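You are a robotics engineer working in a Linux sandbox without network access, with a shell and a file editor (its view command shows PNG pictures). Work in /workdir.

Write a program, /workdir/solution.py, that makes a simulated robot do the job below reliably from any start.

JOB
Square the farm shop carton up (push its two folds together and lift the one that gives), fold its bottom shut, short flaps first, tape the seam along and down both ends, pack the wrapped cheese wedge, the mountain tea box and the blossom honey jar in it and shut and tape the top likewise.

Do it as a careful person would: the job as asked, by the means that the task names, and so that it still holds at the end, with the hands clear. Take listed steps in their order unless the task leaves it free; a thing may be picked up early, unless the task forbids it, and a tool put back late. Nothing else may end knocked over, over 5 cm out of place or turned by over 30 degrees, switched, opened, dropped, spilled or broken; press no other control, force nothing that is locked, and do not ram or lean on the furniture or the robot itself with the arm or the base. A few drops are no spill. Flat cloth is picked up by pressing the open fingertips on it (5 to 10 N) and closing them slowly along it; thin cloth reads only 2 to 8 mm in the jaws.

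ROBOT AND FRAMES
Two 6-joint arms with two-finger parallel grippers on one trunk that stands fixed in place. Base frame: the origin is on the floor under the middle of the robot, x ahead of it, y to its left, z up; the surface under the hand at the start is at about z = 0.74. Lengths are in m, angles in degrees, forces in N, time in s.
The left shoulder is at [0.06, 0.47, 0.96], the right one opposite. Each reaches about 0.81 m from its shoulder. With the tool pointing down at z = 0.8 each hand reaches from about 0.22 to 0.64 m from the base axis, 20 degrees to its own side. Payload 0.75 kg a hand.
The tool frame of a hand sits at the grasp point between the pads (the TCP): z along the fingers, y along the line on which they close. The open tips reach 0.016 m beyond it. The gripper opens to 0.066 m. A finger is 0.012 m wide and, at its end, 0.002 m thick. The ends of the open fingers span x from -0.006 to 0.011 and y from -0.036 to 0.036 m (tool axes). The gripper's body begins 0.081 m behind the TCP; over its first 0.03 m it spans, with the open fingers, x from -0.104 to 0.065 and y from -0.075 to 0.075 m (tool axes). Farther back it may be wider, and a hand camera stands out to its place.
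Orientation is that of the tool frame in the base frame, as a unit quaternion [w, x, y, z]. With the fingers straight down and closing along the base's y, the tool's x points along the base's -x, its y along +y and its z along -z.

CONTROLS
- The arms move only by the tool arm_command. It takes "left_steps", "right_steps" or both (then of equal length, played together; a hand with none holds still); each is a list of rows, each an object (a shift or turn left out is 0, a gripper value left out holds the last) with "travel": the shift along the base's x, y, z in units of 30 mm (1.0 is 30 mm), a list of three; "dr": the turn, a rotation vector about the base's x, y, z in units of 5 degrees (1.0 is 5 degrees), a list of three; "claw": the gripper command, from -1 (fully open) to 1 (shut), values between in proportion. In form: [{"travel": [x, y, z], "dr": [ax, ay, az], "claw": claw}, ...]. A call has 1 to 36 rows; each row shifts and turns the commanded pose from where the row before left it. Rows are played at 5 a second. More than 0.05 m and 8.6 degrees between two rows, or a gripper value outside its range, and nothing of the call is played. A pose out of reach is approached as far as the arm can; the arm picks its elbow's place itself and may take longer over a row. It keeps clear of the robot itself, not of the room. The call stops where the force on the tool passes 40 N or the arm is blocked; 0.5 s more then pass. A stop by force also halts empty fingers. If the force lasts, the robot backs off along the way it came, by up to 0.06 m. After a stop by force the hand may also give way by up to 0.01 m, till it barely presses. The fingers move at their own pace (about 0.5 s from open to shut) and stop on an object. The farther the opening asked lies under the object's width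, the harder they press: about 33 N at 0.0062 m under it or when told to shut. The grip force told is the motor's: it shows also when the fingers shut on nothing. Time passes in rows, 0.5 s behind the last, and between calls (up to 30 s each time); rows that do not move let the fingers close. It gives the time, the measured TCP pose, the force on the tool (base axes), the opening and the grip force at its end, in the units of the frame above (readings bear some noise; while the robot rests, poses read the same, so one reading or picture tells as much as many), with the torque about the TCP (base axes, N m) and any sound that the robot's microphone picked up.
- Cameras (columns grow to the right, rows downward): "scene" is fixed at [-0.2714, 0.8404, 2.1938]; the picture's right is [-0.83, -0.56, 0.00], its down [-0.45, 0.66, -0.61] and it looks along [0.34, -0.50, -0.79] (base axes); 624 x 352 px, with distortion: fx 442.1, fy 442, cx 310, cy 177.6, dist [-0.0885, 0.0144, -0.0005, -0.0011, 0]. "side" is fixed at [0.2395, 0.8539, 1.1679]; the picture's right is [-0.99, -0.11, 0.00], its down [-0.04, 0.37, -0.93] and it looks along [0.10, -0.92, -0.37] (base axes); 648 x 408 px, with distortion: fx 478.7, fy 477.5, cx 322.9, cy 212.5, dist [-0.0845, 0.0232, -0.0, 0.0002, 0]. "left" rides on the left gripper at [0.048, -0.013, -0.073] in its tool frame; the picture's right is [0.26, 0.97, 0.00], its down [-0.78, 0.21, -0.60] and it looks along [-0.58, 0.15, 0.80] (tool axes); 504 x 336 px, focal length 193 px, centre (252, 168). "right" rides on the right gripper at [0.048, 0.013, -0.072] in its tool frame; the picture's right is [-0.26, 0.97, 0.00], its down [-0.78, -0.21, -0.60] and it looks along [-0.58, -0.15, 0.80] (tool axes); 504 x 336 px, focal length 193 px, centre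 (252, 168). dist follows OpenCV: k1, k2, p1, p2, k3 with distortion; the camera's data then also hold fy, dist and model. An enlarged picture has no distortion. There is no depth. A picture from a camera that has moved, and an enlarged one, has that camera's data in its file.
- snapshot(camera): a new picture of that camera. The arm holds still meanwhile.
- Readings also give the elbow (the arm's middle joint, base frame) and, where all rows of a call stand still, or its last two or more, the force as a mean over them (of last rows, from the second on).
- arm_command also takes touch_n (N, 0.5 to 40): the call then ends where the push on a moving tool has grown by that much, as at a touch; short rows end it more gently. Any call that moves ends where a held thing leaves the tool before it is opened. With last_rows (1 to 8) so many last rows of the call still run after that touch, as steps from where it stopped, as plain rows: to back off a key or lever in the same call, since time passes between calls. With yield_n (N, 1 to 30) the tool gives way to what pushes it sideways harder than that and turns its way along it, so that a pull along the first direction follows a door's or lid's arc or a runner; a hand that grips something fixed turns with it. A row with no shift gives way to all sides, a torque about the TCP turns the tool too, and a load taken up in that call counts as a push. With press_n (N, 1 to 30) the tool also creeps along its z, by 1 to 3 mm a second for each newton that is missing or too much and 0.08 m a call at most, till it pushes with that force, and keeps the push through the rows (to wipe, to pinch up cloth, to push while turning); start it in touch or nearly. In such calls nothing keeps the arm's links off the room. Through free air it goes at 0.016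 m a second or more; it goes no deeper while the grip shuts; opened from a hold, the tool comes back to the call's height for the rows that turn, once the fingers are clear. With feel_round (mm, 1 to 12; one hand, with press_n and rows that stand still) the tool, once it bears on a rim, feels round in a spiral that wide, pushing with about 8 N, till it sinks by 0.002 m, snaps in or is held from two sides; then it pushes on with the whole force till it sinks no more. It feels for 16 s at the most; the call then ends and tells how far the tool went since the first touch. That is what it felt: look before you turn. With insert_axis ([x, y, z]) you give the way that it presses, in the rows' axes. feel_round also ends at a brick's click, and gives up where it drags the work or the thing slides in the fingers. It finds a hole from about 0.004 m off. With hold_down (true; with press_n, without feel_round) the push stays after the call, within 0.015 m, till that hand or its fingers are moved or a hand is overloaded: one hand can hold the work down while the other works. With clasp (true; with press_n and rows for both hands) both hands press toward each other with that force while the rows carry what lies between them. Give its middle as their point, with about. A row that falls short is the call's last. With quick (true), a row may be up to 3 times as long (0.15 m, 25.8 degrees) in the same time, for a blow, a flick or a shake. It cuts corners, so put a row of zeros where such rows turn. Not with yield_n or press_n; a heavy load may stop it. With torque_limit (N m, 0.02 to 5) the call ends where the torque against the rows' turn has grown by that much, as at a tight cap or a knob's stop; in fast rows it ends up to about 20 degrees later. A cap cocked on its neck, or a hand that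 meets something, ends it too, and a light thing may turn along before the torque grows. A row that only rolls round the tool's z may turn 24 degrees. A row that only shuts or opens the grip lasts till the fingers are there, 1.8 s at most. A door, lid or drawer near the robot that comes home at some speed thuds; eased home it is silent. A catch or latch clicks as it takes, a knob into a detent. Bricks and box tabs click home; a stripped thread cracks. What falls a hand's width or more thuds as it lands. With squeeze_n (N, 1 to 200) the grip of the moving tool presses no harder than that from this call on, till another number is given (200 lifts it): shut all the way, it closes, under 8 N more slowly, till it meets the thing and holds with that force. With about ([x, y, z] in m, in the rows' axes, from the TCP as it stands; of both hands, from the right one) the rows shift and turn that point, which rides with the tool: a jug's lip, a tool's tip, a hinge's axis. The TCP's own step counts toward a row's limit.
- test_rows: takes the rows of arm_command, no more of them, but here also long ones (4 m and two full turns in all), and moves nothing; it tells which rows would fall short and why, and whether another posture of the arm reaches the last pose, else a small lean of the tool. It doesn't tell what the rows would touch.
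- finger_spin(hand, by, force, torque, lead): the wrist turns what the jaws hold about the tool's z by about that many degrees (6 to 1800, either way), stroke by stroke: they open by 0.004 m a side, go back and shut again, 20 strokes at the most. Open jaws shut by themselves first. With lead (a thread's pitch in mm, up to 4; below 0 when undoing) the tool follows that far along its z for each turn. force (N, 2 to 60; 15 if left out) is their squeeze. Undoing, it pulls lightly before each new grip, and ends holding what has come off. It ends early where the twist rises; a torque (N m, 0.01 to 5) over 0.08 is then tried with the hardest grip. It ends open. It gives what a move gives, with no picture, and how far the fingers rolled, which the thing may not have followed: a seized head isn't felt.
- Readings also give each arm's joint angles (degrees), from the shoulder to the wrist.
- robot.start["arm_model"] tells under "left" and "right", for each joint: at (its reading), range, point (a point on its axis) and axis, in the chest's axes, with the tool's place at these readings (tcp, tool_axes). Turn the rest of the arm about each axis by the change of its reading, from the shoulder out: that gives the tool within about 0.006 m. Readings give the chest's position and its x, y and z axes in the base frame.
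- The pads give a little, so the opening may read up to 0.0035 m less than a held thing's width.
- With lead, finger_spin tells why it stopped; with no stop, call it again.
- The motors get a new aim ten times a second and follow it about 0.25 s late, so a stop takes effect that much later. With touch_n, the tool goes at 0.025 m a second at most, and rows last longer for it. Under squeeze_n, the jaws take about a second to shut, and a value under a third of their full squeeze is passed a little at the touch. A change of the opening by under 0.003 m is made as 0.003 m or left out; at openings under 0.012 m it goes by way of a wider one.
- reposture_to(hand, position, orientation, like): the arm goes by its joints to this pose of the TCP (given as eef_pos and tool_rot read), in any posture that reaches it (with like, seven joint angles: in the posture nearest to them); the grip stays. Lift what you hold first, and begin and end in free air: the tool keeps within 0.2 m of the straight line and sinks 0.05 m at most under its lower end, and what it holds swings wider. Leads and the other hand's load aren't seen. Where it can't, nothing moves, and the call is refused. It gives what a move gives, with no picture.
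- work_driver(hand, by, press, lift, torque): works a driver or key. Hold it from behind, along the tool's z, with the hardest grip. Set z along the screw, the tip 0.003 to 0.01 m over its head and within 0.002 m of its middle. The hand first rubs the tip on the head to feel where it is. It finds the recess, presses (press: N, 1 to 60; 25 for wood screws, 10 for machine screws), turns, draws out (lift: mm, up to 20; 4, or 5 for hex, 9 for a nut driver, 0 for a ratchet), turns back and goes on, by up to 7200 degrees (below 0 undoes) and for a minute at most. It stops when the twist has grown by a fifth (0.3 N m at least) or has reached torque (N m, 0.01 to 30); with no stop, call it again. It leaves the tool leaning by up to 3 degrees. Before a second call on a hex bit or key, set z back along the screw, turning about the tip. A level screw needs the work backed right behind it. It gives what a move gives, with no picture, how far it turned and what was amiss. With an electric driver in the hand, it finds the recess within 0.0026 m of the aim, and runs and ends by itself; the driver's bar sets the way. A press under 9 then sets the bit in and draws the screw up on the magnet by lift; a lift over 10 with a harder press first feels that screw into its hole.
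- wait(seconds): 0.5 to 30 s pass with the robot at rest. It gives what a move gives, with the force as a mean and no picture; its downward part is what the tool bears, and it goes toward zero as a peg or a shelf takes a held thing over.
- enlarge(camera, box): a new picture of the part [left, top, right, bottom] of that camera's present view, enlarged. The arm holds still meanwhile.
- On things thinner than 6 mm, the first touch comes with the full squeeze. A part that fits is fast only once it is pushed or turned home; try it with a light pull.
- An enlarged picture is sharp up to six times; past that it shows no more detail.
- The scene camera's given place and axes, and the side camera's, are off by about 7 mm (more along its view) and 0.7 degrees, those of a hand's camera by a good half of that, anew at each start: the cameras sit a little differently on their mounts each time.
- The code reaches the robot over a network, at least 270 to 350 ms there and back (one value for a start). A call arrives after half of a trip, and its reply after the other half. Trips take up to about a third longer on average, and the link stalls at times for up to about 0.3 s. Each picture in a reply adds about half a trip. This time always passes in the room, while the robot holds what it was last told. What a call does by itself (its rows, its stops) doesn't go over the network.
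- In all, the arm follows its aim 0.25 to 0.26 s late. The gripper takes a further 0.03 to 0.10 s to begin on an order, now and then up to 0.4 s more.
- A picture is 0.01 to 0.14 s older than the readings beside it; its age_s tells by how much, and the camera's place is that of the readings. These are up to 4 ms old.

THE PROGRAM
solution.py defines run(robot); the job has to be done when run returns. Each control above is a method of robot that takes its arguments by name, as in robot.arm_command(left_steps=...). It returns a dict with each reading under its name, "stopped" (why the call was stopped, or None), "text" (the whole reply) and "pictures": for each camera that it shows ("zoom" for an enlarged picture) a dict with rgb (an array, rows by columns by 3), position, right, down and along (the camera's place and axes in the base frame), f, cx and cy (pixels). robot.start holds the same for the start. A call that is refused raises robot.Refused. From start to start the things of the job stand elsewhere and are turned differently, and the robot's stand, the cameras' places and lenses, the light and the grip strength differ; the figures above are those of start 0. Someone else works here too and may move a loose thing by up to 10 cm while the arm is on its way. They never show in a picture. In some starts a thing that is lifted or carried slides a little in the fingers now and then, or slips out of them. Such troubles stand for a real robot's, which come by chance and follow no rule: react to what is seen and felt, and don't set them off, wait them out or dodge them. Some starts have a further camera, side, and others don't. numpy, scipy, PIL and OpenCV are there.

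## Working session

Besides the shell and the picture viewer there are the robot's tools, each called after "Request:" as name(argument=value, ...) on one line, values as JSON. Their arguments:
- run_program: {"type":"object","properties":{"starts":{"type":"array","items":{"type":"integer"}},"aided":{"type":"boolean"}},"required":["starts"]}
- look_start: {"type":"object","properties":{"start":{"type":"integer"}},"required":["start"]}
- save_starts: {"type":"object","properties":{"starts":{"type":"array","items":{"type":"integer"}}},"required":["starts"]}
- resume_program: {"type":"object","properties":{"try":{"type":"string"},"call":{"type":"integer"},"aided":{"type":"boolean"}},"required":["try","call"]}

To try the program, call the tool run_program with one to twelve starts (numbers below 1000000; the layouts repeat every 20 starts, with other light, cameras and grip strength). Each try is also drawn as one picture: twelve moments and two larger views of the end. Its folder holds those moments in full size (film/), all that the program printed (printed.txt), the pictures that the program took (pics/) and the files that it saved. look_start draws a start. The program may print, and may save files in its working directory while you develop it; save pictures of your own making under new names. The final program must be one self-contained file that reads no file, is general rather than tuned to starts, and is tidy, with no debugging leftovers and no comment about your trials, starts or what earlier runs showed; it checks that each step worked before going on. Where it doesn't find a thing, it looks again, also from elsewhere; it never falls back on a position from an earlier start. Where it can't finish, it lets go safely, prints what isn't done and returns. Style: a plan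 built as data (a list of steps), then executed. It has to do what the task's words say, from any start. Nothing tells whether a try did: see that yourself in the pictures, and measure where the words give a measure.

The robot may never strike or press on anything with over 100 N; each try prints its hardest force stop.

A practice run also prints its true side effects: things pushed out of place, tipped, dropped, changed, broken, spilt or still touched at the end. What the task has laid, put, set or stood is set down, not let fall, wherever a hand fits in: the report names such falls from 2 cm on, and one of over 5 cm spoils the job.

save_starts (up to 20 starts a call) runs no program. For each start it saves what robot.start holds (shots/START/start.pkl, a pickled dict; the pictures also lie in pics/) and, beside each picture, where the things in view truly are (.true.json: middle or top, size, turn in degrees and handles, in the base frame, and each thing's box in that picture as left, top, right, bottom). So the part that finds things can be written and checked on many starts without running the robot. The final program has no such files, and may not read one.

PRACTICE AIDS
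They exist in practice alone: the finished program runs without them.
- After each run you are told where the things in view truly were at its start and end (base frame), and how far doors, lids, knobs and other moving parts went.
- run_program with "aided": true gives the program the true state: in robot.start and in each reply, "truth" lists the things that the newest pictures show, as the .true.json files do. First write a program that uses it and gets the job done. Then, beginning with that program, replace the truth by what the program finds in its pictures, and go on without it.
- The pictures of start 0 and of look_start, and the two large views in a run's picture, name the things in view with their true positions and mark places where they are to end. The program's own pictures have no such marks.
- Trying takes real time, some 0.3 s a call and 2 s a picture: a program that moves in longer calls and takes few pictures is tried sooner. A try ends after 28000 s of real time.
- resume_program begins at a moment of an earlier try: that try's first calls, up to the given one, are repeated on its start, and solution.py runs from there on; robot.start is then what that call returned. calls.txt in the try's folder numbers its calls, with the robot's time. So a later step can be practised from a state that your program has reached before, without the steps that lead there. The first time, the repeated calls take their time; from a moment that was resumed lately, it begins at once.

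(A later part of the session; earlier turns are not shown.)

View /workdir/runs/057_start10/z194_end.png

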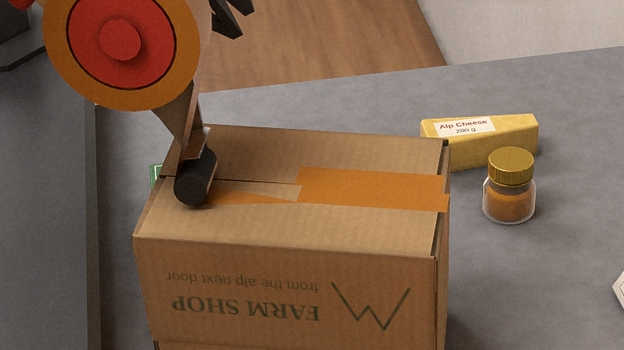

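```bash
cd /workdir; cat src/a_geom.py src/b_arms.py
```

```text
"""Squares, tapes, packs and closes the farm shop carton with a two-armed robot.

The robot calibrates its arms on the flat carton, finds every thing by fitting a model's outline
to the pictures of its hand cameras, and works through PLAN, checking each step as it goes.
Lengths are in metres, angles in degrees, forces in newtons.
"""
import itertools
from dataclasses import dataclass, field, replace

import cv2
import numpy as np
from scipy.ndimage import binary_fill_holes, map_coordinates
from scipy.optimize import least_squares
from scipy.spatial import ConvexHull
from scipy.spatial.transform import Rotation


class Failed(Exception):
    """A step could not be done, or its check showed that it had not worked."""


# ---------------------------------------------------------------------------------------------
# Geometry
# ---------------------------------------------------------------------------------------------

X, Y, Z = np.eye(3)
DOWN = np.diag([-1.0, 1.0, -1.0])       # fingers straight down, closing along y
TABLE = 0.74
SIDES = {"left": 1, "right": -1}


def vec(*values):
    return np.array(values, float)


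def sin(angle):
    return np.sin(np.radians(angle))


def cos(angle):
    return np.cos(np.radians(angle))


def norm(v):
    return float(np.linalg.norm(v))


def wrap(angle, period=360):
    return (angle + period / 2) % period - period / 2


def heading(v):
    return float(np.degrees(np.arctan2(v[1], v[0])))


def rx(angle):
    c, s = cos(angle), sin(angle)
    return np.array([[1, 0, 0], [0, c, -s], [0, s, c]])


def ry(angle):
    c, s = cos(angle), sin(angle)
    return np.array([[c, 0, s], [0, 1, 0], [-s, 0, c]])


def rz(angle):
    c, s = cos(angle), sin(angle)
    return np.array([[c, -s, 0], [s, c, 0], [0, 0, 1]])


def turn(rotation_vector):
    return cv2.Rodrigues(np.radians(np.asarray(rotation_vector, float)))[0]


def turn_of(matrix):
    return np.degrees(Rotation.from_matrix(matrix).as_rotvec())


def leaning(toward, tilt, yaw):
    """A hand turned by yaw whose fingers lean from the vertical by tilt, toward a heading."""
    return turn(tilt * vec(sin(toward), -cos(toward), 0)) @ rz(yaw) @ DOWN


def block(xs, ys, zs):
    return np.array(list(itertools.product(xs, ys, zs)), float)


def rounded(xs, ys, zs, radius):
    """A block with rounded edges."""
    ball = block((-1, 0, 1), (-1, 0, 1), (-1, 0, 1))
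    ball = ball[ball.any(1)]
    cores = block(*((low + radius, high - radius) for low, high in (xs, ys, zs)))
    points = (cores[:, None] + radius * ball / np.linalg.norm(ball, axis=1, keepdims=True)).reshape(-1, 3)
    return points[ConvexHull(points).vertices]


def drum(x, y, radius, zs, corners=24):
    angles = np.arange(corners) * 360 / corners
    return np.array([[x + radius * cos(a), y + radius * sin(a), z] for z in zs for a in angles])


@dataclass(frozen=True)
class Pose:
    """A pose of a tool; as a waypoint it may also set the opening and a force to push with."""
    p: np.ndarray
    R: np.ndarray
    opening: float = None
    push: np.ndarray = field(default_factory=lambda: np.zeros(3))

    def __add__(self, shift):
        return replace(self, p=self.p + shift)

    def __matmul__(self, inner):
        return replace(inner, p=self.place(inner.p), R=self.R @ inner.R)

    def but(self, **changes):
        return replace(self, **changes)

    def place(self, points):
        return np.asarray(points) @ self.R.T + self.p

    def back(self, distance):
        return self + self.R[:, 2] * -distance

    @property
    def inverted(self):
        return Pose(-self.p @ self.R, self.R.T)


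# ---------------------------------------------------------------------------------------------
# The arms' kinematics and the shape of a hand
# ---------------------------------------------------------------------------------------------

SHOULDER = {"left": vec(0.06, 0.47, 0.96), "right": vec(0.06, -0.47, 0.96)}
JOINT_SIGN = {"left": vec(-1, 1, 1, -1, 1, -1), "right": np.ones(6)}
UPPER_ARM, FOREARM, HAND = vec(0.0596, 0, 0.3), 0.3, 0.1997
EASY_RANGE = vec((-120, 120), (-40, 66), (28, 146), (-160, 160), (13, 112), (-162, 162))
STRETCH = 0.6                           # the farthest that a wrist gets from its shoulder
WIDE = 0.066
TIP = vec(0.0025, 0, 0.016)             # midway between the two fingertips
HAND_POINTS = np.concatenate([
    block([-0.003, 0.008], [-0.035, 0.035], [0.016]),                   # fingertips
    block([-0.012, 0.016], [-0.044, 0.044], [-0.006]),
    block([-0.024, 0.024], [-0.059, 0, 0.059], [-0.04]),                # knuckles
    block([-0.03, 0.03], [-0.076, -0.038, 0, 0.038, 0.076], [-0.078]),  # rail
    block([-0.115, -0.07], [-0.022, 0.022], [-0.1, -0.143]),            # camera bracket
    block([-0.035, 0.035], [-0.035, 0.035], [-0.14, -0.2])])            # wrist


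def chain(side, q):
    """The tool's pose, and a point on each joint's axis with that axis, for joint angles q."""
    base = rz(q[0])
    upper = base @ ry(q[1])
    fore = upper @ ry(q[2] - 90)
    rolled = fore @ rx(q[3])
    hand = rolled @ ry(q[4])
    shoulder = SHOULDER[side]
    elbow = shoulder + upper @ UPPER_ARM
    wrist = elbow + fore[:, 0] * FOREARM
    pose = Pose(wrist + hand[:, 0] * HAND, hand @ rx(q[5]) @ ry(90))
    points = np.array([shoulder, shoulder, elbow, wrist, wrist, wrist])
    return pose, points, np.array([Z, base[:, 1], base[:, 1], fore[:, 0], rolled[:, 1], hand[:, 0]])


def forward(side, q):
    return chain(side, q)[0]


def inverse(side, pose):
    """The joint angles for a pose, with the elbow up and the wrist bent down; None if too far."""
    w = pose.p - pose.R[:, 2] * HAND - SHOULDER[side]
    out, upper = np.hypot(w[0], w[1]), norm(UPPER_ARM)
    spread = (upper ** 2 + w @ w - FOREARM ** 2) / (2 * upper * norm(w))
    if spread > 1:
        return None
    slant = np.degrees(np.arctan2(out, w[2]) - np.arccos(spread))
    q1, q2 = heading(w), slant - heading(UPPER_ARM[[2, 0]])
    pitch = heading([out - upper * sin(slant), upper * cos(slant) - w[2]])
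    m = (rz(q1) @ ry(pitch)).T @ pose.R @ ry(-90)
    q5 = np.degrees(np.arccos(np.clip(m[0, 0], -1, 1)))
    return vec(q1, q2, pitch + 90 - q2, heading([-m[2, 0], m[1, 0]]), q5, heading([m[0, 2], m[0, 1]]))


def reachable(side, *poses):
    """Whether the arm takes these poses with room to spare in every joint."""
    joints = [inverse(side, pose) for pose in poses]
    return all(q is not None and (q > EASY_RANGE[:, 0]).all() and (q < EASY_RANGE[:, 1]).all()
               for q in joints)


def tips_at(point, R, spot=TIP, **more):
    """The pose that puts a spot of the hand, by default between the fingertips, on a point."""
    return Pose(np.asarray(point, float) - R @ spot, R, **more)


def lowest(pose):
    return pose.place(HAND_POINTS)[:, 2].min()


def raised(side, pose, height):
    """The pose lifted till no part of the hand is below a height, and drawn in to stay in reach."""
    pose = pose + Z * max(0, height - lowest(pose))
    outward = (pose.back(HAND).p - SHOULDER[side]) * (1, 1, 0)
    rise = pose.back(HAND).p[2] - SHOULDER[side][2]
    return pose + outward * min(0, np.sqrt(max(STRETCH ** 2 - rise ** 2, 0)) / norm(outward) - 1)


# ---------------------------------------------------------------------------------------------
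# Moving the arms
# ---------------------------------------------------------------------------------------------

JOINT_PLAY = vec(0.16, 0.56, 0.48, 0.19, 0.24, 0.18)    # degrees by which a joint trails its order
JOINT_SAG = vec(0, 0.09, 0.07, 0.5, 0.4, 1.0)           # degrees per N m of the arm's own weight
JOINT_GIVE = vec(0.45, 0.2, 0.2, 0.6, 0.55, 0.8)        # degrees per N m of a load or a push
ROWS_PER_CALL = 36

# An arm's errors: its joints' offsets, its base's tilt and shift, its camera's turn and shift.
OFFSETS, BASE_TILT, BASE_SHIFT = slice(0, 6), slice(6, 8), slice(8, 11)
CAMERA_TURN, CAMERA_SHIFT = slice(11, 14), slice(14, 17)
ERROR_SPREAD = np.r_[2, 0.5, 0.5, 3, 3, 3, [0.25] * 2, [0.003] * 3, [0.35] * 3, [0.003] * 3]


def true_pose(side, joints, errors):
    tool, tilt = forward(side, joints + errors[OFFSETS]), turn([*errors[BASE_TILT], 0])
    return Pose(SHOULDER[side] + errors[BASE_SHIFT] + tilt @ (tool.p - SHOULDER[side]), tilt @ tool.R)


def true_joints(side, pose, errors):
    back = turn([*errors[BASE_TILT], 0]).T
    return inverse(side, Pose(SHOULDER[side] + back @ (pose.p - SHOULDER[side] - errors[BASE_SHIFT]),
                              back @ pose.R))


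def joint_torques(side, q, forces):
    """The torque on each joint from (point, force, number of joints that carry it) entries."""
    _, points, axes = chain(side, q)
    torques = np.zeros(6)
    for point, force, carried_by in forces:
        torques[:carried_by] += (axes * np.cross(point - points, force)).sum(1)[:carried_by]
    return torques


def own_weight(side, q):
    pose, (shoulder, _, elbow, wrist, _, _), _ = chain(side, q)
    masses = [(0.3 * shoulder + 0.7 * elbow, 0.8, 2), (0.65 * elbow + 0.35 * wrist, 0.32, 3),
              (0.2 * elbow + 0.8 * wrist, 0.41, 4), (pose.place([0, 0, -0.16]), 0.12, 5),
              (pose.place([-0.02, 0, -0.09]), 0.6, 6)]
    return joint_torques(side, q, [(at, -9.81 * mass * Z, n) for at, mass, n in masses])


class Arm:
    """One arm: turns true poses into orders, allowing for its joints' offsets, play and give."""

    def __init__(self, side, start):
        self.side = side
        self.errors = np.zeros_like(ERROR_SPREAD)
        self.load = (0.0, TIP)          # mass in the hand, and where it acts
        self.contact = TIP              # where pushes act
        self.take_reading(start)
        self.restart()
        self.order = forward(side, self.joints - JOINT_SAG * own_weight(side, self.joints))
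        self.camera = mounting(self, start["pictures"][side])

    def take_reading(self, reply):
        side = self.side
        w, x, y, z = reply[side + "_tool_rot"]
        self.read = Pose(vec(*reply[side + "_eef_pos"]), Rotation.from_quat([x, y, z, w]).as_matrix())
        self.joints = np.delete(vec(*reply[side + "_joint angles"]), 2) * JOINT_SIGN[side]
        self.opening = reply[side + "_grip_width"]

    def restart(self):
        """After a stop the robot takes the pose that it has reached as its order."""
        self.order, self.aim = self.read, self.pose
        self.drag, self.trim = np.zeros(6), np.zeros(6)

    @property
    def pose(self):
        return true_pose(self.side, self.joints, self.errors)

    @property
    def lag(self):
        """How far the tool is from where it was sent."""
        return self.pose.p - self.aim.p

    def correct(self, share):
        error = np.r_[self.lag, turn_of(self.pose.R @ self.aim.R.T)]
        if norm(error[:3]) < 0.04:
            self.trim -= share * error

    def row_to(self, target):
        """The row that takes the tool to a nearby true pose."""
        side = self.side
        before, q = true_joints(side, self.aim, self.errors), true_joints(side, target, self.errors)
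        if q is None:
            raise Failed(f"a pose is out of the {side} arm's reach")
        if before is not None:
            self.drag = np.clip(self.drag + wrap(q - before) / 0.3, -1, 1)
        mass, middle = self.load
        effort = joint_torques(side, q, [(target.place(self.contact), target.push, 6),
                                         (target.place(middle), 9.81 * mass * Z, 6)])
        wanted = forward(side, q - self.errors[OFFSETS] + JOINT_PLAY * self.drag
                         - JOINT_SAG * own_weight(side, q) + JOINT_GIVE * effort)
        shift = wanted.p + self.trim[:3] - self.order.p
        spin = turn_of(turn(self.trim[3:]) @ wanted.R @ self.order.R.T)
        shift *= min(1, 0.049 / (norm(shift) + 1e-9))
        spin *= min(1, 8.5 / (norm(spin) + 1e-9))
        self.order, self.aim = Pose(self.order.p + shift, turn(spin) @ self.order.R), target
        row = {"travel": (shift / 0.03).tolist(), "dr": (spin / 5).tolist()}
        if target.opening is not None:
            row["claw"] = claw(target.opening)
        return row


def mounting(arm, picture):
    """The pose of a hand's camera in its tool frame."""
    tool = forward(arm.side, arm.joints)
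    axes = Rotation.from_matrix(np.array([picture[key] for key in ("right", "down", "along")]).T)
    return Pose(tool.R.T @ (picture["position"] - tool.p), tool.R.T @ axes.as_matrix())


def claw(opening):
    return float(np.clip(1 - 2 * opening / WIDE, -1, 1))


def between(a, b, share):
    return Pose(a.p + (b.p - a.p) * share, turn(turn_of(b.R @ a.R.T) * share) @ a.R, b.opening,
                a.push + (b.push - a.push) * share)


class Rig:
    """Both arms and the robot's controls."""

    def __init__(self, robot):
        self.robot = robot
        self.arms = {side: Arm(side, robot.start) for side in SIDES}
        self.heard = ""

    def __getitem__(self, side):
        return self.arms[side]

    def send(self, control, **arguments):
        """Calls a control; returns whether it ran to its end."""
        try:
            reply = getattr(self.robot, control)(**arguments)
        except self.robot.Refused as refusal:
            raise Failed(f"the robot refused a call: {refusal}")
        for arm in self.arms.values():
            arm.take_reading(reply)
        self.heard += reply["text"].partition("heard")[2].partition("\n")[0]
        return not reply["stopped"] and "out of reach" not in reply["text"]

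    def move(self, *ways, step=0.03, swing=7, rest=0, free=0.5, must=True):
        """Moves in straight lines through waypoints, each a dict of poses by side.

        step and swing limit each row, and rest adds rows that stand still. free is the share of
        the remaining error that later moves make up for: 0 where a hand touches something.
        Returns whether the move ran to its end; with must, a stop is a failure.
        """
        last = {side: self[side].aim for way in ways for side in way}
        rows = []
        for way in ways:
            count = max(1, *(int(np.ceil(max(norm(pose.p - last[side].p) / step,
                                             norm(turn_of(pose.R @ last[side].R.T)) / swing) - 1e-6))
                             for side, pose in way.items()))
            rows += [{side: between(last[side], way.get(side, last[side]), k / count) for side in last}
                     for k in range(1, count + 1)]
            last.update(way)
        if any(true_joints(side, pose, self[side].errors) is None for row in rows for side, pose in row.items()):
            raise Failed("a move leads out of the arms' reach")
        rows += [last] * rest
        for first in range(0, len(rows), ROWS_PER_CALL):
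            steps = {side + "_steps": [self[side].row_to(row[side])
                                       for row in rows[first:first + ROWS_PER_CALL]] for side in last}
            if not self.send("arm_command", **steps):
                for side in last:
                    self[side].restart()
                if must:
                    raise Failed("an arm was stopped on its way")
                return False
        for side in last:
            self[side].correct(free)
        return True

    def travel(self, targets, above=0.0, free=0.5):
        """Swings by the joints to far poses, with the hands no lower than at either end of the way.

        Each hand first rises to the height `above`, and comes down from there at the end.
        """
        starts = {side: self[side].aim for side in targets}
        high = [{side: raised(side, pose, above) for side, pose in end.items()} for end in (starts, targets)]
        ends = {side: [inverse(side, end[side]) for end in high] for side in targets}
        if any(q is None for pair in ends.values() for q in pair):
            raise Failed("a pose is out of the arms' reach")
        count = int(max(np.abs(b - a).max() for a, b in ends.values()) / 5) + 1
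        ways = [{side: pose.but(opening=None, push=np.zeros(3)) for side, pose in high[0].items()}]
        for k in range(1, count + 1):
            ways.append({})
            for side, (a, b) in ends.items():
                pose = forward(side, a + (b - a) * k / count)
                floor = min(lowest(end[side]) for end in high)
                ways[-1][side] = raised(side, pose.but(opening=targets[side].opening), floor)
        ways += [{side: between(high[1][side], pose, k / 10) for side, pose in targets.items()}
                 for k in range(1, 10) if any(high[1][side].p[2] > pose.p[2] + 0.1 for side, pose in targets.items())]
        self.move(*ways, targets, step=0.03, swing=8, rest=2, free=free)

    def grip(self, side, opening, squeeze=200):
        """Sets the opening, waits for the fingers and returns the opening that they reached."""
        rows = [{"claw": claw(opening)}] + [{}] * (2 if opening else 6)
        self.send("arm_command", **{side + "_steps": rows}, squeeze_n=squeeze)
        return self[side].opening

    def wait(self, seconds):
        self.send("wait", seconds=seconds)

    def look(self, side):
        return View(self[side], self.robot.snapshot(camera=side)["pictures"][side])
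```

```bash
cd /workdir; cat src/d1_find.py src/d4_flaps.py; cat /tmp/x1.py; cat build.py lg.sh sub.py
```

```text
# ---------------------------------------------------------------------------------------------
# Steps: finding the things
# ---------------------------------------------------------------------------------------------

class Job:
    """What the steps share: the arms, and what has been seen of the things."""

    def __init__(self, robot):
        self.rig = Rig(robot)
        self.places = {}        # of the things that lie on the table
        self.carton = None      # the squared carton's middle, with x along its seam and z up
        self.flaps = None       # the angles of its upper flaps
        self.held = None        # the side that holds a thing, that thing, and its pose in the hand


LOOKOUTS = {
    FLAT_CARTON: [(0.36, -0.22), (0.42, -0.1), (0.38, -0.4)],
    GUN: [(0.38, -0.52), (0.33, -0.68), (0.52, -0.55), (0.35, -0.35)],
    **dict.fromkeys(GOODS, [(0.4, 0.17), (0.42, 0), (0.33, 0.3), (0.54, 0.2), (0.3, 0.06), (0.55, 0)])}
ALOFT = 1.01                    # a hand above this height is clear of all that is on the table


def look_at(rig, side, spot, distance=0.44, floor=ALOFT):
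    """A view of a spot on the table, from the posture that is nearest to the parked one."""
    poses = viewpoints(rig[side], vec(spot[0], spot[1], TABLE), (distance, distance + 0.06), floor)
    if not poses:
        raise Failed(f"the {side} hand has no view of the table there")
    parked = inverse(side, PARK[side])
    rig.travel({side: min(poses, key=lambda pose: norm(inverse(side, pose) - parked))}, above=floor)
    return rig.look(side)


def find(job, *things):
    """Looks from one lookout after another till it has seen where the things are."""
    missing = list(things)
    side = "left" if things[0] in GOODS else "right"
    for spot in LOOKOUTS[things[0]]:
        view = look_at(job.rig, side, spot)
        for thing in list(missing):
            place = search([view], thing)
            if place is not None and side == "right":
                place = search([look_at(job.rig, side, place, 0.34, 0.93), view], thing)
            if place is not None:
                job.places[thing] = place
                missing.remove(thing)
        if not missing:
            return
    raise Failed("not found: the " + " and the ".join(thing.name for thing in missing))


def calibrate_arms(job):
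    """Views the flat carton in many postures; how it seems to shift tells each arm's errors."""
    rig = job.rig
    rig.travel(PARK, above=ALOFT)
    for spot in LOOKOUTS[FLAT_CARTON]:
        guesses = likely_places([look_at(rig, "right", spot)], FLAT_CARTON)
        if not guesses:
            continue
        views, target = [], vec(max(guesses[0][0], 0.35), guesses[0][1], TABLE)
        for side in ("right", "left"):
            for pose in most_varied(rig[side], viewpoints(rig[side], target, (0.3, 0.38, 0.46, 0.54), 0.9), 9):
                rig.travel({side: pose})
                views.append(rig.look(side))
            rig.travel({side: PARK[side]})
        fit = calibrate(rig, views, max(guesses, key=lambda g: covered(views, FLAT_CARTON.shape(g)).sum()))
        if fit.support > 0.7:
            job.places[FLAT_CARTON] = fit.values[:3]
            return
    raise Failed("the flat carton was not seen well enough")


def watch(rig, sides=SIDES):
    """Lifts the hands to where their cameras overlook the carton, and returns their views."""
    rig.travel({side: looking_at(rig[side], vec(0.37, -0.03, 0.86), 0.42, -70 * SIDES[side], 33, -60 * SIDES[side])
                for side in sides}, above=ALOFT)
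    return [rig.look(side) for side in sides]


def fit_carton(views, shape, guesses, spread):
    """The carton's values from the best of some guesses, or from near them if it has been moved."""
    def best_fit(starts):
        return max((fit_outline(views, shape, start, spread, (20, 10, 5, 3)) for start in starts),
                   key=lambda fit: fit.support)

    fit = best_fit(guesses)
    if fit.support < 0.7:
        shifts = block(np.arange(-3, 4) * 0.035, np.arange(-3, 4) * 0.035, (-20, 0, 20))
        fit = best_fit([fit.values] + [max((np.r_[guess[:3] + shift, guess[3:]] for shift in shifts),
                                           key=lambda start: covered(views, shape(start)).sum())
                                       for guess in guesses])
    if fit.support < 0.5:
        raise Failed("the carton does not look as it should")
    return fit.values


def measure_carton(job, flaps=None, sides=SIDES):
    """Renews the standing carton's pose and its upper flaps' angles; returns its corner's angle."""
    height = job.carton.p[2]

    def shape(values):
        frame = Pose(vec(values[0], values[1], height), rz(values[2]))
        return carton_parts(frame, values[3], values[4:], 90 * (height < BOTTOM_UP))

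    guess = np.r_[job.carton.p[:2], heading(job.carton.R[:, 0]), 90, job.flaps if flaps is None else flaps]
    values = fit_carton(watch(job.rig, sides), shape, [guess], (0.03, 0.03, 10, 3, 10, 10, 10, 10))
    job.carton, job.flaps = Pose(vec(values[0], values[1], height), rz(values[2])), values[4:]
    return values[3]


# ---------------------------------------------------------------------------------------------
# Steps: the flaps, and packing
# ---------------------------------------------------------------------------------------------

# The fingertips' way over a short flap: inward from its wall, up from its hinge, and their lean.
# The flaps spring back by over a third, so they are pushed far down into the carton.
BOTTOM_TUCK = [(-0.04, 0.08, 30), (-0.012, 0.06, 30), (0.012, 0.058, 30), (0.03, 0.052, 30), (0.05, 0.025, 25),
               (0.052, 0.003, 20), (0.043, -0.024, 15), (0.03, -0.038, 8), (0.02, -0.04, 0), (0.014, -0.04, -6)]
TOP_TUCK = [(-0.025, 0.11, 30), (-0.018, 0.06, 28), (0.01, 0.058, 25), (0.03, 0.052, 22), (0.05, 0.025, 18),
            (0.052, 0.003, 14), (0.046, -0.018, 10), (0.04, -0.03, 8), (0.032, -0.036, 6), (0.028, -0.039, 6)]

# A long flap's angle, and for each hand the distance from the hinge, the lean across the seam,
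# the place along the seam and the lean along it.
CLOSING = vec((-60, 0.06, 35, 0, 0, 0.06, 45, 0, 0),
              (25, 0.064, 35, 0, 0, 0.064, 35, 0, 0),
              (60, 0.058, 35, 0, 0, 0.055, 38, 0, 0),
              (75, 0.056, 33, -0.02, 10, 0.05, 40, 0.02, 0),
              (90, 0.055, 25, -0.045, 20, 0.05, 40, 0.045, 0))
STRADDLE = 0.04                 # the left hand's opening, with a fingertip on either long flap


def fold_short_flaps(job, way, ends, hand):
    """Folds both short flaps at once, so that their pushes cancel, and lets the creases set."""
    def hands(inward, up, lean):
        return {side: job.carton @ tips_at((end * (END - inward), 0, SHORT_HINGE + up), hand(end, lean), opening=0)
                for side, end in ends.items()}

    rig = job.rig
    rig.travel(hands(*way[0]), above=job.carton.p[2] + LONG_HINGE + FLAP + 0.015)
    rig.move(hands(*way[1]), rest=2)
    rig.move(*(hands(*stop) for stop in way[2:]), step=0.006, rest=2, free=0)
    rig.wait(15)
    depth = max(rig[side].pose.place(TIP)[2] for side in SIDES) - job.carton.p[2] - SHORT_HINGE
    rig.move(*(hands(*stop) for stop in way[-2:4:-1]), hands(0.045, 0.04, way[4][2]), hands(0.02, 0.1, 28),
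             step=0.012, free=0)
    if depth > -0.012:
        raise Failed("the short flaps would not go down")


def fold_bottom_short_flaps(job):
    fold_short_flaps(job, BOTTOM_TUCK, {"left": 1, "right": -1}, lambda end, lean: leaning(90 + 90 * end, lean, -90))
    measure_carton(job, (0, 95, 0, 95))


def fold_top_short_flaps(job):
    fold_short_flaps(job, TOP_TUCK, {"left": -1, "right": 1}, lambda end, lean: leaning(90 * end, lean, 90 - 90 * end))
    measure_carton(job, (job.flaps[0], 80, job.flaps[2], 80))


def by_long_flap(side, angle, radius, face=1):
    """Where fingertips touch a long flap's outer face, or its inner one, in the carton's frame."""
    return vec(0, SIDES[side] * (FLANK - BOARD / 2 - radius * sin(angle) + face * 0.005 * cos(angle)),
               LONG_HINGE + radius * cos(angle) + face * 0.003 * sin(angle))


def closing(job, side, angle, aside=0.0):
    """The pose in which a hand has pushed its long flap to an angle, at least so far along the seam."""
    columns = CLOSING.T[1:5] if side == "left" else CLOSING.T[5:]
    radius, lean, along, slant = (np.interp(angle, CLOSING[:, 0], column) for column in columns)
    point = by_long_flap(side, angle, radius) - X * SIDES[side] * max(abs(along), aside)
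    if side == "left":
        return job.carton @ tips_at(point, rx(-lean) @ leaning(0, slant, 180 + max(50 - angle, 0) * 0.3),
                                    TIP - Y * STRADDLE / 2, opening=STRADDLE)
    return job.carton @ tips_at(point, leaning(90, lean, 90), opening=0)


def take_over_flaps(job):
    """The left hand sets a fingertip on each long flap, which frees the right hand."""
    def straddle(lean, along, slant, press):
        return job.carton @ tips_at((along, STRADDLE / 2, LONG_HINGE), rx(-lean) @ leaning(0, slant, 180),
                                    TIP - Y * STRADDLE / 2, push=Z * -press)

    rig, right = job.rig, closing(job, "right", 90, 0.06)
    rig.move({"left": straddle(12, -0.06, 25, 2), "right": right}, {"left": straddle(0, -0.07, 30, 8)},
             step=0.006, swing=4, rest=2, free=0)
    rig.move({"right": right + Z * 0.02}, {"right": right.back(0.09) + Z * 0.03}, step=0.02)
    if rig["left"].lag[2] > 0.014:
        raise Failed("the long flaps would not shut")


def fold_bottom_long_flaps(job):
    rig = job.rig
    start = {side: closing(job, side, min(job.flaps[1 + s], 0) - 14) for side, s in SIDES.items()}
    rig.travel({side: pose.back(0.05) for side, pose in start.items()}, above=ALOFT)
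    rig.move(start, step=0.015, rest=2)
    rig.move(*({side: closing(job, side, angle) for side in SIDES} for angle in (10, 25, 45, 60, 75, 90)),
             step=0.006, swing=4, rest=1, free=0)
    take_over_flaps(job)


def fold_top_long_flaps(job):
    """The goods keep the top's short flaps from taking a full set, so the left hand holds them
    down till the right long flap covers them; then it folds its own."""
    def holder(height, lean):
        return job.carton @ tips_at((0, 0.035, LONG_HINGE + height), leaning(-90, lean, 90), opening=WIDE)

    def sweep(side, first, last, aside=0.0):
        angles = np.linspace(first, last, int(abs(last - first) / 15) + 2)
        rig.move(*({side: closing(job, side, angle, aside)} for angle in angles), step=0.006, swing=4, rest=1, free=0)

    rig = job.rig
    start = {side: job.flaps[1 + s] - 17 for side, s in SIDES.items()}
    rig.travel({"left": holder(0.09, 12), "right": closing(job, "right", start["right"]).back(0.06)}, above=0.93)
    rig.move({"left": holder(0.03, 8), "right": closing(job, "right", start["right"])}, step=0.015, rest=2)
    rig.move({"left": holder(-0.033, 8)}, step=0.006, rest=1, free=0)
    sweep("right", start["right"], 56)
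    rig.move({"left": holder(0.02, 10)}, {"left": holder(0.1, 20) + job.carton.R @ Y * 0.03}, step=0.012, free=0)
    rig.travel({"left": closing(job, "left", start["left"], 0.04).back(0.06)}, above=0.93)
    sweep("right", 56, 90)
    rig.move({"left": closing(job, "left", start["left"], 0.04)}, step=0.015, rest=2)
    sweep("left", start["left"], 90, 0.04)
    take_over_flaps(job)


def spread_long_flaps(job):
    """Bends the top's long flaps outward, to let a hand into the carton."""
    def hands(angle, radius):
        return {side: job.carton @ tips_at(by_long_flap(side, angle, radius, -1), leaning(-90 * s, 15, 90 * s),
                                           opening=WIDE) for side, s in SIDES.items()}

    rig = job.rig
    for _ in range(2):
        inside = max(job.flaps[0], job.flaps[2], 0)
        rig.travel(hands(inside + 5, 0.11), above=0.94)
        rig.move(hands(inside + 10, 0.1), hands(inside + 15, 0.06), rest=2)
        rig.move(*(hands(angle, 0.055) for angle in (-10, -30, -50, -65, -75)), step=0.006, rest=4, free=0)
        rig.move(*(hands(angle, 0.055) for angle in (-50, -30, -5)), hands(-5, 0.12), step=0.012, free=0)
        measure_carton(job, (-33, 0, -33, 0))
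        if max(job.flaps[0], job.flaps[2]) < -15:
            return
    raise Failed("the top's long flaps would not stay spread")


def pack(job, thing, along, roll):
    """Sets one of the goods down across the carton. Near its ends the hand rolls to clear the flaps."""
    rig = job.rig
    for _ in range(5):
        grip = packing_grip(job, thing, job.places[thing])
        if grip is None:
            raise Failed(f"the {thing.name} is out of the left hand's reach")
        if lift_good(job, "left", thing, grip, 0.95):
            break
    else:
        raise Failed(f"the {thing.name} could not be picked up")
    rig.move({"left": raised("left", rig["left"].aim, 0.96)})
    floor = vec(along, -0.003, BOARD * 2 - LONG_HINGE + thing.room[1] * abs(sin(roll)))
    hand = Pose(floor, ry(-roll) @ rz(-90 - heading(-grip.R[:, 0]))) @ grip.but(opening=None)

    def inside(height):
        return {"left": job.carton @ (hand + vec(-along * np.clip(height * 2.7, 0, 0.42), 0, height))}

    rig.travel(inside(0.18), above=0.95)
    rig.move(inside(0.08), inside(0.02), step=0.012, rest=1)
    rig.move(inside(0), step=0.005, rest=2, free=0)
    let_go(job)
    rig.move({"left": inside(0.015)["left"].back(0.02)}, inside(0.08), inside(0.18), step=0.015, free=0)
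    measure_carton(job)
def where(job):
    SPY.snapshot(camera='scene'); T = SPY.fresh; t = T['red tape gun']; c = np.array(t['centre']); h = np.array(t['handles'][0])
    R = (job.rig['right'].pose @ job.held[2]).R; a = R @ vec(.0934, .017, 0); R = Rotation.align_vectors([c - h], [a])[0].as_matrix() @ R
    r = c + R @ (ROLLER - vec(-.0367, -.0098, .029)); i = T['inside']; F = Pose(np.array(i.get('centre') or i.get('top')), rz(i['yaw']))
    say('   roller in carton', (F.inverted.place(r) * 1000).round(), 'axis', F.R.T @ R[:, 2], [(k[:5], v['now']) for k, v in T.items() if k.endswith('bottom flap')])
def probe(job):
    rig = job.rig; top = job.carton.place((0, 0, .05)); C = job.carton
    left = rig["left"].aim.but(push=np.zeros(3)); where(job)
    rig.move({"left": left.back(0.025)}, {"left": left + job.carton.R @ vec(-0.01, 0.15, 0.05)}, step=0.015, free=0)
    P = lambda x: np.interp(x, (-.08, 0, .035), (42, 62, 66))
    for x, y, f in ((.005, .01, 8), (-.025, 0, 14), (-.055, 0, 8), (-.085, 0, 8)):
        job.carton = C + C.R @ Y * y
        for d in (.015, 0): roll(job, (x + d, ROLLER_RADIUS, P(x + d), Z * -f))
        where(job)
    zoom(top, .13, 'end')
PLAN[10] = ('probe', probe); LAST = 10
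"""python3 build.py [final] [extra files...] [@RUN:STEP]"""
import sys,glob,pickle
args=sys.argv[1:]
src=''.join(open(f).read() for f in sorted(glob.glob('src/[a-e]*_*.py'))).rstrip()+'\n'
if 'final' not in args:
    for a in args:
        if a[0]=='@':
            r,k=a[1:].split(':'); d=glob.glob(f'runs/{r}*')[0]; h=pickle.load(open(d+'/state.pkl','rb')); k=int(k)
            src+='RESUME=%r\n'%((k,)+h[k],); print('resume',d.split('/')[1],'call',h[k][0])
        elif '=' in a: src+=a+'\n'
    src+=open('src/z_dev.py').read()
    for a in args:
        if a.endswith('.py'): src+='\n'+open(a).read()
open('solution.py','w').write(src)
#!/bin/bash
# lg.sh RUN_start STEP_FROM [STEP_TO] [grep -v pattern]
f=$(ls -d runs/$1)/log.txt; awk -v a=$2 -v b=${3:-$2} '/^== /{k=$2} k>=a&&k<=b' $f | grep -v "${4:-^zzzz}" | grep -v '^  File\|^    [a-z]\|^Trace\|^ *[~^]' | sed 's/  */ /g; s/\[ /[/g; s/ \]/]/g; s/\b0\././g' | cut -c1-${W:-200}
def sub(p,a,b,n=1):
    p='/workdir/src/'+[f for f in __import__('os').listdir('/workdir/src') if f.startswith(p)][0]
    s=open(p).read(); assert s.count(a)>=1,(p,a); open(p,'w').write(s.replace(a,b) if n==0 else s.replace(a,b,n))
def block(p,start,end,new):
    p='/workdir/src/'+[f for f in __import__('os').listdir('/workdir/src') if f.startswith(p)][0]
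    s=open(p).read(); a=s.index(start); b=s.index(end,a+1) if end else len(s); open(p,'w').write(s[:a]+new+s[b:])
```

```bash
cd /workdir; cat src/d2_goods.py src/d3_carton.py
```

```text
# ---------------------------------------------------------------------------------------------
# Steps: picking things up and making room
# ---------------------------------------------------------------------------------------------

SHELF = [(0.575, 0.255), (0.255, 0.2), (0.575, 0.16), (0.565, 0.08)]    # where the goods wait
RELAYS = block((0.4, 0.47, 0.33), (0.05, -0.03, 0.12), [0])[:, :2]      # both hands reach these
ROOM_NEEDED = [(0.22, 0.505, -0.5, 0.135), (0.3, 0.505, 0.135, 0.5)]    # x and y ranges, for the hands
PACKING_LEAN = 15
LEANS = (PACKING_LEAN, 0, 25, -15, 35, 45)
CARRYING = 0.85                                                         # goods pass over each other


def grips(thing, leans):
    """The poses in which a hand can hold a thing, in the thing's frame."""
    return [Pose(thing.grip, leaning(yaw, lean, yaw), WIDE) for lean in leans for yaw in thing.grip_turns]


def hover(pose):
    return pose.back(0.1) + Z * 0.025


def is_clear(job, thing, points, margin):
    """Whether points keep off the robot's platform and off all things but one."""
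    low, high = PLATFORM.min(0), PLATFORM.max(0)
    return not (((low < points) & (points < high)).all(1).any()
                or any(other.touches(place, points, margin)
                       for other, place in job.places.items() if other is not thing))


def can_hold(job, side, thing, place, grip):
    pose = table_frame(place) @ grip
    points = np.r_[pose.place(HAND_POINTS), pose.back(0.025).place(HAND_POINTS)]
    return (reachable(side, pose, hover(pose)) and lowest(pose) > TABLE + 0.002
            and is_clear(job, thing, points, 0.006))


def packing_grip(job, thing, place):
    options = [grip for grip in grips(thing, [PACKING_LEAN]) if can_hold(job, "left", thing, place, grip)]
    return min(options, key=lambda grip: abs(inverse("left", table_frame(place) @ grip)[5]), default=None)


def out_of_the_way(thing, place):
    x, y, _ = thing.footprint(place).T
    return not any(((x0 < x) & (x < x1) & (y0 < y) & (y < y1)).any() for x0, x1, y0, y1 in ROOM_NEEDED)


def way_to_move(job, side, thing, place):
    """A grip on a thing, and a free place to take it to: on the shelf with the left hand, or to
    where the left hand reaches with the right one. None if there is none."""
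    held = [grip for grip in grips(thing, LEANS) if can_hold(job, side, thing, place, grip)]
    for spot, grip, yaw in itertools.product(SHELF if side == "left" else RELAYS, held, range(0, 360, 30)):
        goal = np.r_[spot, yaw]
        if ((side == "right" or out_of_the_way(thing, goal)) and is_clear(job, thing, thing.footprint(goal), 0.028)
                and can_hold(job, side, thing, goal, grip) and packing_grip(job, thing, goal)):
            return grip, goal
    return None


def pick_up(job, side, thing, grip, squeeze, above):
    """Closes a hand on a thing, looking twice on the way. Returns False, with the thing's place
    renewed, if it was not where it was thought to be or is not between the fingers."""
    rig, arm = job.rig, job.rig[side]
    rig.travel({side: hover(table_frame(job.places[thing]) @ grip)}, above=above)
    for distance in (0.06, 0.03):
        known, seen = table_frame(job.places[thing]), search([rig.look(side)], thing, job.places[thing])
        if seen is None:
            find(job, thing)
            return False
        job.places[thing] = seen
        pose = table_frame(seen) @ grip
        if norm(pose.p - (known @ grip).p) > 0.025 or abs(turn_of(pose.R @ (known @ grip).R.T)[2]) > 15:
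            return False
        rig.move({side: pose.back(distance)}, rest=2)
    if rig.move({side: pose}, step=0.01, rest=2, free=0, must=False) and norm(arm.lag) < 0.009:
        if abs(rig.grip(side, 0, squeeze) - thing.grip_width) < 0.009:
            job.held = (side, thing, grip.inverted)
            del job.places[thing]
            return True
        rig.grip(side, WIDE)
    rig.move({side: hover(pose)})
    find(job, thing)
    return False


def let_go(job):
    side, _, _ = job.held
    job.rig.grip(side, WIDE)
    job.rig[side].load, job.held = (0.0, TIP), None


def lift_good(job, side, thing, grip, above):
    if not pick_up(job, side, thing, grip, 15, above):
        return False
    arm = job.rig[side]
    pose, arm.load = arm.aim.but(opening=None), (0.15, np.zeros(3))
    job.rig.move({side: pose + Z * 0.025}, {side: hover(pose)}, step=0.02, free=0)
    return True


def move_good(job, side, thing, grip, goal):
    """Takes one of the goods to another place on the table; returns whether it got there."""
    rig, pose = job.rig, (table_frame(goal) @ grip).but(opening=None)
    if not lift_good(job, side, thing, grip, CARRYING):
        return False
    rig.travel({side: hover(pose)}, above=CARRYING)
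    rig.move({side: pose + Z * 0.025}, rest=1)
    rig.move({side: pose}, step=0.007, rest=2, free=0)
    let_go(job)
    rig.move({side: pose.back(0.04)}, {side: hover(pose)}, rest=1)
    seen = search([rig.look(side)], thing, goal)
    if seen is None:
        find(job, thing)
    else:
        job.places[thing] = seen
    return norm(job.places[thing][:2] - goal[:2]) < 0.015


def slide_box(job, thing):
    """Draws a box that no hand can grip to where one can, with the fingertips on its top."""
    rig, place = job.rig, job.places[thing]
    top = vec(place[0], place[1], TABLE + thing.room[2])
    for tilt, side in itertools.product((25, 35, 45, 55), SIDES):
        toward = heading(top - SHOULDER[side])
        touch = tips_at(top, leaning(toward, tilt, toward), vec(0.008, 0, 0.016), opening=0.015)
        if not reachable(side, touch, touch + Z * 0.04):
            continue
        for length, way in itertools.product((0.05, 0.08, 0.11), range(90, 271, 30)):
            shift = length * vec(cos(way), sin(way), 0)
            if (all(is_clear(job, thing, thing.footprint(place + shift * k / 4), 0.005) for k in range(1, 5))
                    and reachable(side, touch + shift)
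                    and all(any(way_to_move(job, hand, thing, place + shift * k) for hand in SIDES) for k in (0.8, 1))):
                rig.travel({side: touch + Z * 0.04}, above=CARRYING)
                pressed = (touch + Z * -0.003).but(push=Z * -5)
                rig.move({side: touch + Z * 0.008}, {side: pressed}, {side: pressed + shift},
                         {side: touch + shift + Z * 0.05}, step=0.008, free=0)
                rig.travel({side: PARK[side]}, above=CARRYING)
                find(job, thing)
                return True
    return False


def make_room(job):
    """Sets the goods aside, where they are out of the way and the left hand can fetch them."""
    find(job, *GOODS)
    waiting = list(GOODS)
    for _ in range(12):
        ways = ((side, thing, way_to_move(job, side, thing, job.places[thing]))
                for side in SIDES for thing in waiting)
        side, thing, way = next((entry for entry in ways if entry[2]), (None, None, None))
        if not way:
            job.rig.travel(PARK, above=CARRYING)
            if not any(slide_box(job, thing) for thing in waiting if thing is not JAR):
                raise Failed("no hand can get at the " + waiting[0].name)
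        elif side == "right":
            job.rig.travel({"left": PARK["left"]}, above=CARRYING)
            move_good(job, side, thing, *way)
            job.rig.travel({side: PARK[side]}, above=CARRYING)
        elif move_good(job, side, thing, *way):
            waiting.remove(thing)
        if not waiting:
            return
    raise Failed("the goods could not be set aside")


# ---------------------------------------------------------------------------------------------
# Steps: squaring the carton and turning it
# ---------------------------------------------------------------------------------------------

SQUARING_PLACE = vec(0.378, -0.08, 0)
FOLD = (LENGTH + WIDTH) / 2             # from the flat carton's middle to its folds
END, FLANK = 0.113, 0.078               # from the squared carton's middle to its walls' outer faces
WORK_PLACE, WORK_YAW = vec(0.36, -0.015, 0), -18


def measure_lying(job, *guesses):
    return fit_carton(watch(job.rig), lying_carton, guesses, (0.03, 0.03, 10, 15))


def centre_carton(job):
    """Slides the flat carton between the arms with the fingertips on its top."""
    rig = job.rig

    def pins(place, lift, press=0):
        return {side: table_frame(place) @ tips_at((0.02, along, 0.011 + lift),
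                                                   rz(-place[2]) @ leaning(-55 * SIDES[side], 18, -20 * SIDES[side]),
                                                   opening=0) for side, along in holds.items()}

    for _ in range(5):
        place = job.places[FLAT_CARTON]
        if norm((place - SQUARING_PLACE)[:2]) < 0.012 and abs(place[2]) < 4:
            return
        holds = {"left": 0.12, "right": -0.1}
        if not reachable("left", pins(place, 0)["left"], pins(place, 0.05)["left"]):
            holds = {"right": 0.12}
        rig.travel({**PARK, **pins(place, 0.05)}, above=CARRYING)
        rig.move(pins(place, 0.012), rest=2)
        path = [place + (SQUARING_PLACE - place) * (min(2 * share, 1), share, share) for share in np.linspace(0, 1, 7)]
        rig.move(*({side: pose.but(push=Z * -5) for side, pose in pins(stop, -0.004).items()} for stop in path),
                 step=0.008, rest=2, free=0)
        rig.move(pins(SQUARING_PLACE, 0.05), step=0.015, free=0)
        job.places[FLAT_CARTON] = measure_lying(job, np.r_[SQUARING_PLACE, FLAT])[:3]
    raise Failed("the flat carton could not be brought between the arms")


def square_carton(job):
    """Pushes the folds together and lifts the right one, which gives. The walls are bent well past
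    square, since they spring back."""
    rig = job.rig
    x, y, yaw, corner = *job.places[FLAT_CARTON], FLAT

    def stop(out, height, lean=24):
        return frame @ tips_at((0, LENGTH + out, height), leaning(-90, lean, 90), vec(0.008, 0, 0.016), opening=WIDE)

    def lifter(y, height):
        return frame @ tips_at((0, y, height), leaning(90, 12, 0), vec(0.0025, -WIDE / 2, 0.016), opening=WIDE)

    def arc(angle, out=0.0):
        lead = np.interp(angle, (10, 30, 60, 90, 130), (0.028, 0.008, 0.004, -0.003, -0.012))
        drop = np.interp(angle, (10, 45), (0, 0.012))
        return lifter(lead - (WIDTH + out) * cos(angle), 0.003 - drop + (WIDTH + out) * sin(angle))

    def both(angle):
        return {"left": stop(0.006, np.interp(angle, (20, 60), (0.0005, 0.007)), np.interp(angle, (20, 80), (24, 38))),
                "right": arc(angle)}

    for attempt in range(4):
        frame = table_frame((x, y, yaw)) @ Pose(Y * (WIDTH * cos(corner) - LENGTH) / 2, np.eye(3))
        if corner < 15:
            rig.travel({"left": stop(0.006, 0.06), "right": lifter(-WIDTH - 0.015, 0.06)}, above=CARRYING)
            rig.move({"left": stop(0.006, 0.02), "right": lifter(-WIDTH - 0.01, 0.02)}, rest=2)
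            rig.move({"left": stop(0.006, 0.01), "right": lifter(-WIDTH - 0.01, 0.008)}, step=0.005, rest=2)
            rig.move({"left": stop(0.006, 0.0005)}, step=0.005, free=0)
            push = 0.04 + 0.005 * attempt
            rig.move({"right": lifter(push - WIDTH, 0.008)}, step=0.006, rest=1, free=0)
            rig.move({"right": lifter(push - WIDTH, 0.03)}, step=0.005, rest=1, free=0)
            corner = 10
        else:
            rig.travel({"left": stop(0.05, 0.1), "right": arc(corner, 0.04) + frame.R @ Y * -0.02}, above=0.95)
            rig.move({"left": stop(0.015, 0.008), "right": arc(corner) + frame.R @ Y * -0.02}, step=0.015, rest=2)
            frame = table_frame(SQUARING_PLACE + Y * (WIDTH - LENGTH) / 2)
            rig.move({"left": stop(0.006, 0.008), "right": arc(corner) + Y * -0.01}, step=0.008, free=0)
        rig.move(*(both(angle) for angle in np.r_[corner + 10:100:10, 104]), step=0.01, free=0)
        rig.move({"left": stop(0.02, 0.015, 38), "right": arc(106).but(push=Z * -3)}, {"left": stop(0.14, 0.08)}, free=0)
        bent = arc(130) + frame.R @ vec(0, 0.008, -0.011)
        rig.move(*({"right": arc(angle).but(push=Z * -3)} for angle in (110, 120, 130)), {"right": bent.but(push=Z * -3)},
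                 step=0.008, rest=8, free=0)
        rig.move(*({"right": bent + frame.R @ way} for way in vec((0, -0.04, 0.03), (0, -0.08, 0.06), (0, -0.1, 0.1))),
                 step=0.008, free=0)
        x, y, yaw, corner = measure_lying(job, *(
            np.r_[frame.place(Y * (LENGTH - WIDTH * cos(angle)) / 2)[:2], yaw, angle] for angle in (FLAT, 60, 90)))
        if corner > 80:
            del job.places[FLAT_CARTON]
            job.carton = Pose(lying_frame(x, y, yaw, corner).p, rz(yaw + 90))
            return
    raise Failed("the carton would not open out")


def clasp(middle, yaw, half, roll, tilt=0, offset=(0, 0, 0), twist=0):
    """Both hands' poses with their open fingertips on two opposite walls, half apart from the
    middle and rolled about the line between them. twist rolls the right hand further."""
    frame = Pose(middle, rz(yaw) @ ry(-roll))
    spot = TIP - X * 0.0055 * np.clip(tilt / 6, -1, 1)
    return {side: frame @ tips_at(offset + s * half * Y, ry(twist * (s < 0)) @ np.array([Z, -s * X, -s * Y]).T @ ry(tilt),
                                  spot, opening=WIDE) for side, s in SIDES.items()}


def stand_bottom_up(job):
    """Clasps the lying carton by its short walls and stands it on its top flaps."""
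    rig, middle, yaw = job.rig, job.carton.p, heading(job.carton.R[:, 0]) - 90
    goal, tight = vec(0.39, -0.05, BOTTOM_UP), END - 0.009

    def hands(middle, yaw, half, roll):
        return clasp(middle, yaw, half, roll, offset=(0.016, 0, 0.02))

    rig.travel(hands(middle + Z * 0.07, yaw, END + 0.06, 90), above=0.88)
    rig.move(hands(middle, yaw, END + 0.05, 90), hands(middle, yaw, END + 0.012, 90), rest=2)
    rig.move(hands(middle, yaw, END + 0.005, 90), step=0.005, rest=1)
    rig.move(hands(middle, yaw, tight, 90), step=0.004, rest=2, free=0)
    rig.move(hands(middle + Z * 0.03, yaw, tight, 90),
             *(hands(goal + Z * 0.0435, 0, tight, roll) for roll in range(90, -1, -10)), step=0.015, swing=6, free=0)
    rig.move(hands(goal, 0, tight, 0), hands(goal, 0, END + 0.01, 0), step=0.005, rest=1, free=0)
    rig.move(hands(goal + Z * 0.03, 0, END + 0.07, 0), step=0.015)
    job.carton = Pose(goal, rz(90))
    if abs(measure_carton(job, (0, 0, 0, 0)) - 90) > 12:
        raise Failed("the carton does not stand square")


def turn_to_work_place(job):
    """Pinches the near long flap and turns the carton till its seam points away from the robot."""
    rig = job.rig
    pinch = Pose(vec(0, FLANK - BOARD / 2, LONG_HINGE + 0.02), rz(180) @ DOWN, 0.04)
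    start, goal = np.r_[job.carton.p[:2], heading(job.carton.R[:, 0])], WORK_PLACE + Z * (WORK_YAW + 180)
    path = [table_frame(start + (goal - start) * share) @ (pinch + Z * (BOTTOM_UP - TABLE))
            for share in np.linspace(0, 1, 9)]
    rig.travel({"right": path[0] + Z * 0.09}, above=ALOFT)
    rig.move({"right": path[0]}, step=0.02, rest=2)
    if rig.grip("right", 0, 15) > 0.008:
        raise Failed("the carton's flap is not between the fingers")
    rig.move(*({"right": pose.but(opening=None)} for pose in path[1:]), swing=5, rest=2, free=0)
    rig.grip("right", 0.03)
    rig.move({"right": raised("right", path[-1].but(opening=None), ALOFT)}, step=0.02)
    job.carton = Pose(WORK_PLACE + Z * BOTTOM_UP, rz(WORK_YAW))
    measure_carton(job, (0, 95, 0, 95))


def turn_upright(job):
    """Clasps the carton by its long walls and turns it over onto its taped bottom."""
    rig, middle, yaw = job.rig, job.carton.p, heading(job.carton.R[:, 0])
    air, goal, tight = vec(0.37, -0.05, 0.93), WORK_PLACE + Z * (UPRIGHT + 0.002), FLANK - 0.009

    def hands(*how):
        return clasp(*how, twist=15)

    rig.travel(hands(middle + Z * 0.06, yaw, FLANK + 0.05, 0, -20), above=0.9)
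    rig.move(hands(middle, yaw, FLANK + 0.03, 0, -15), hands(middle, yaw, FLANK + 0.01, 0, -15), rest=2)
    rig.move(hands(middle, yaw, FLANK + 0.004, 0, -15), step=0.005, rest=1)
    rig.move(hands(middle, yaw, tight, 0, -15), step=0.004, rest=2, free=0)
    rig.move(hands(middle + Z * 0.03, yaw, tight, 0, -10), *(hands(air, 0, tight, roll, 0) for roll in range(0, 181, 10)),
             hands(goal + Z * 0.06, WORK_YAW, tight, 180, 15), hands(goal + Z * 0.02, WORK_YAW, tight, 180, 15),
             step=0.015, swing=5, free=0)
    rig.move(hands(goal, WORK_YAW, tight, 180, 15), hands(goal, WORK_YAW, FLANK + 0.012, 180, 15), step=0.005, free=0)
    rig.move(hands(goal + Z * 0.03, WORK_YAW, 0.12, 180, 20), hands(goal + Z * 0.16, WORK_YAW, 0.13, 160, 10), step=0.02)
    job.carton = Pose(WORK_PLACE + Z * UPRIGHT, rz(WORK_YAW))
    measure_carton(job, (0, 0, 0, 0))
```

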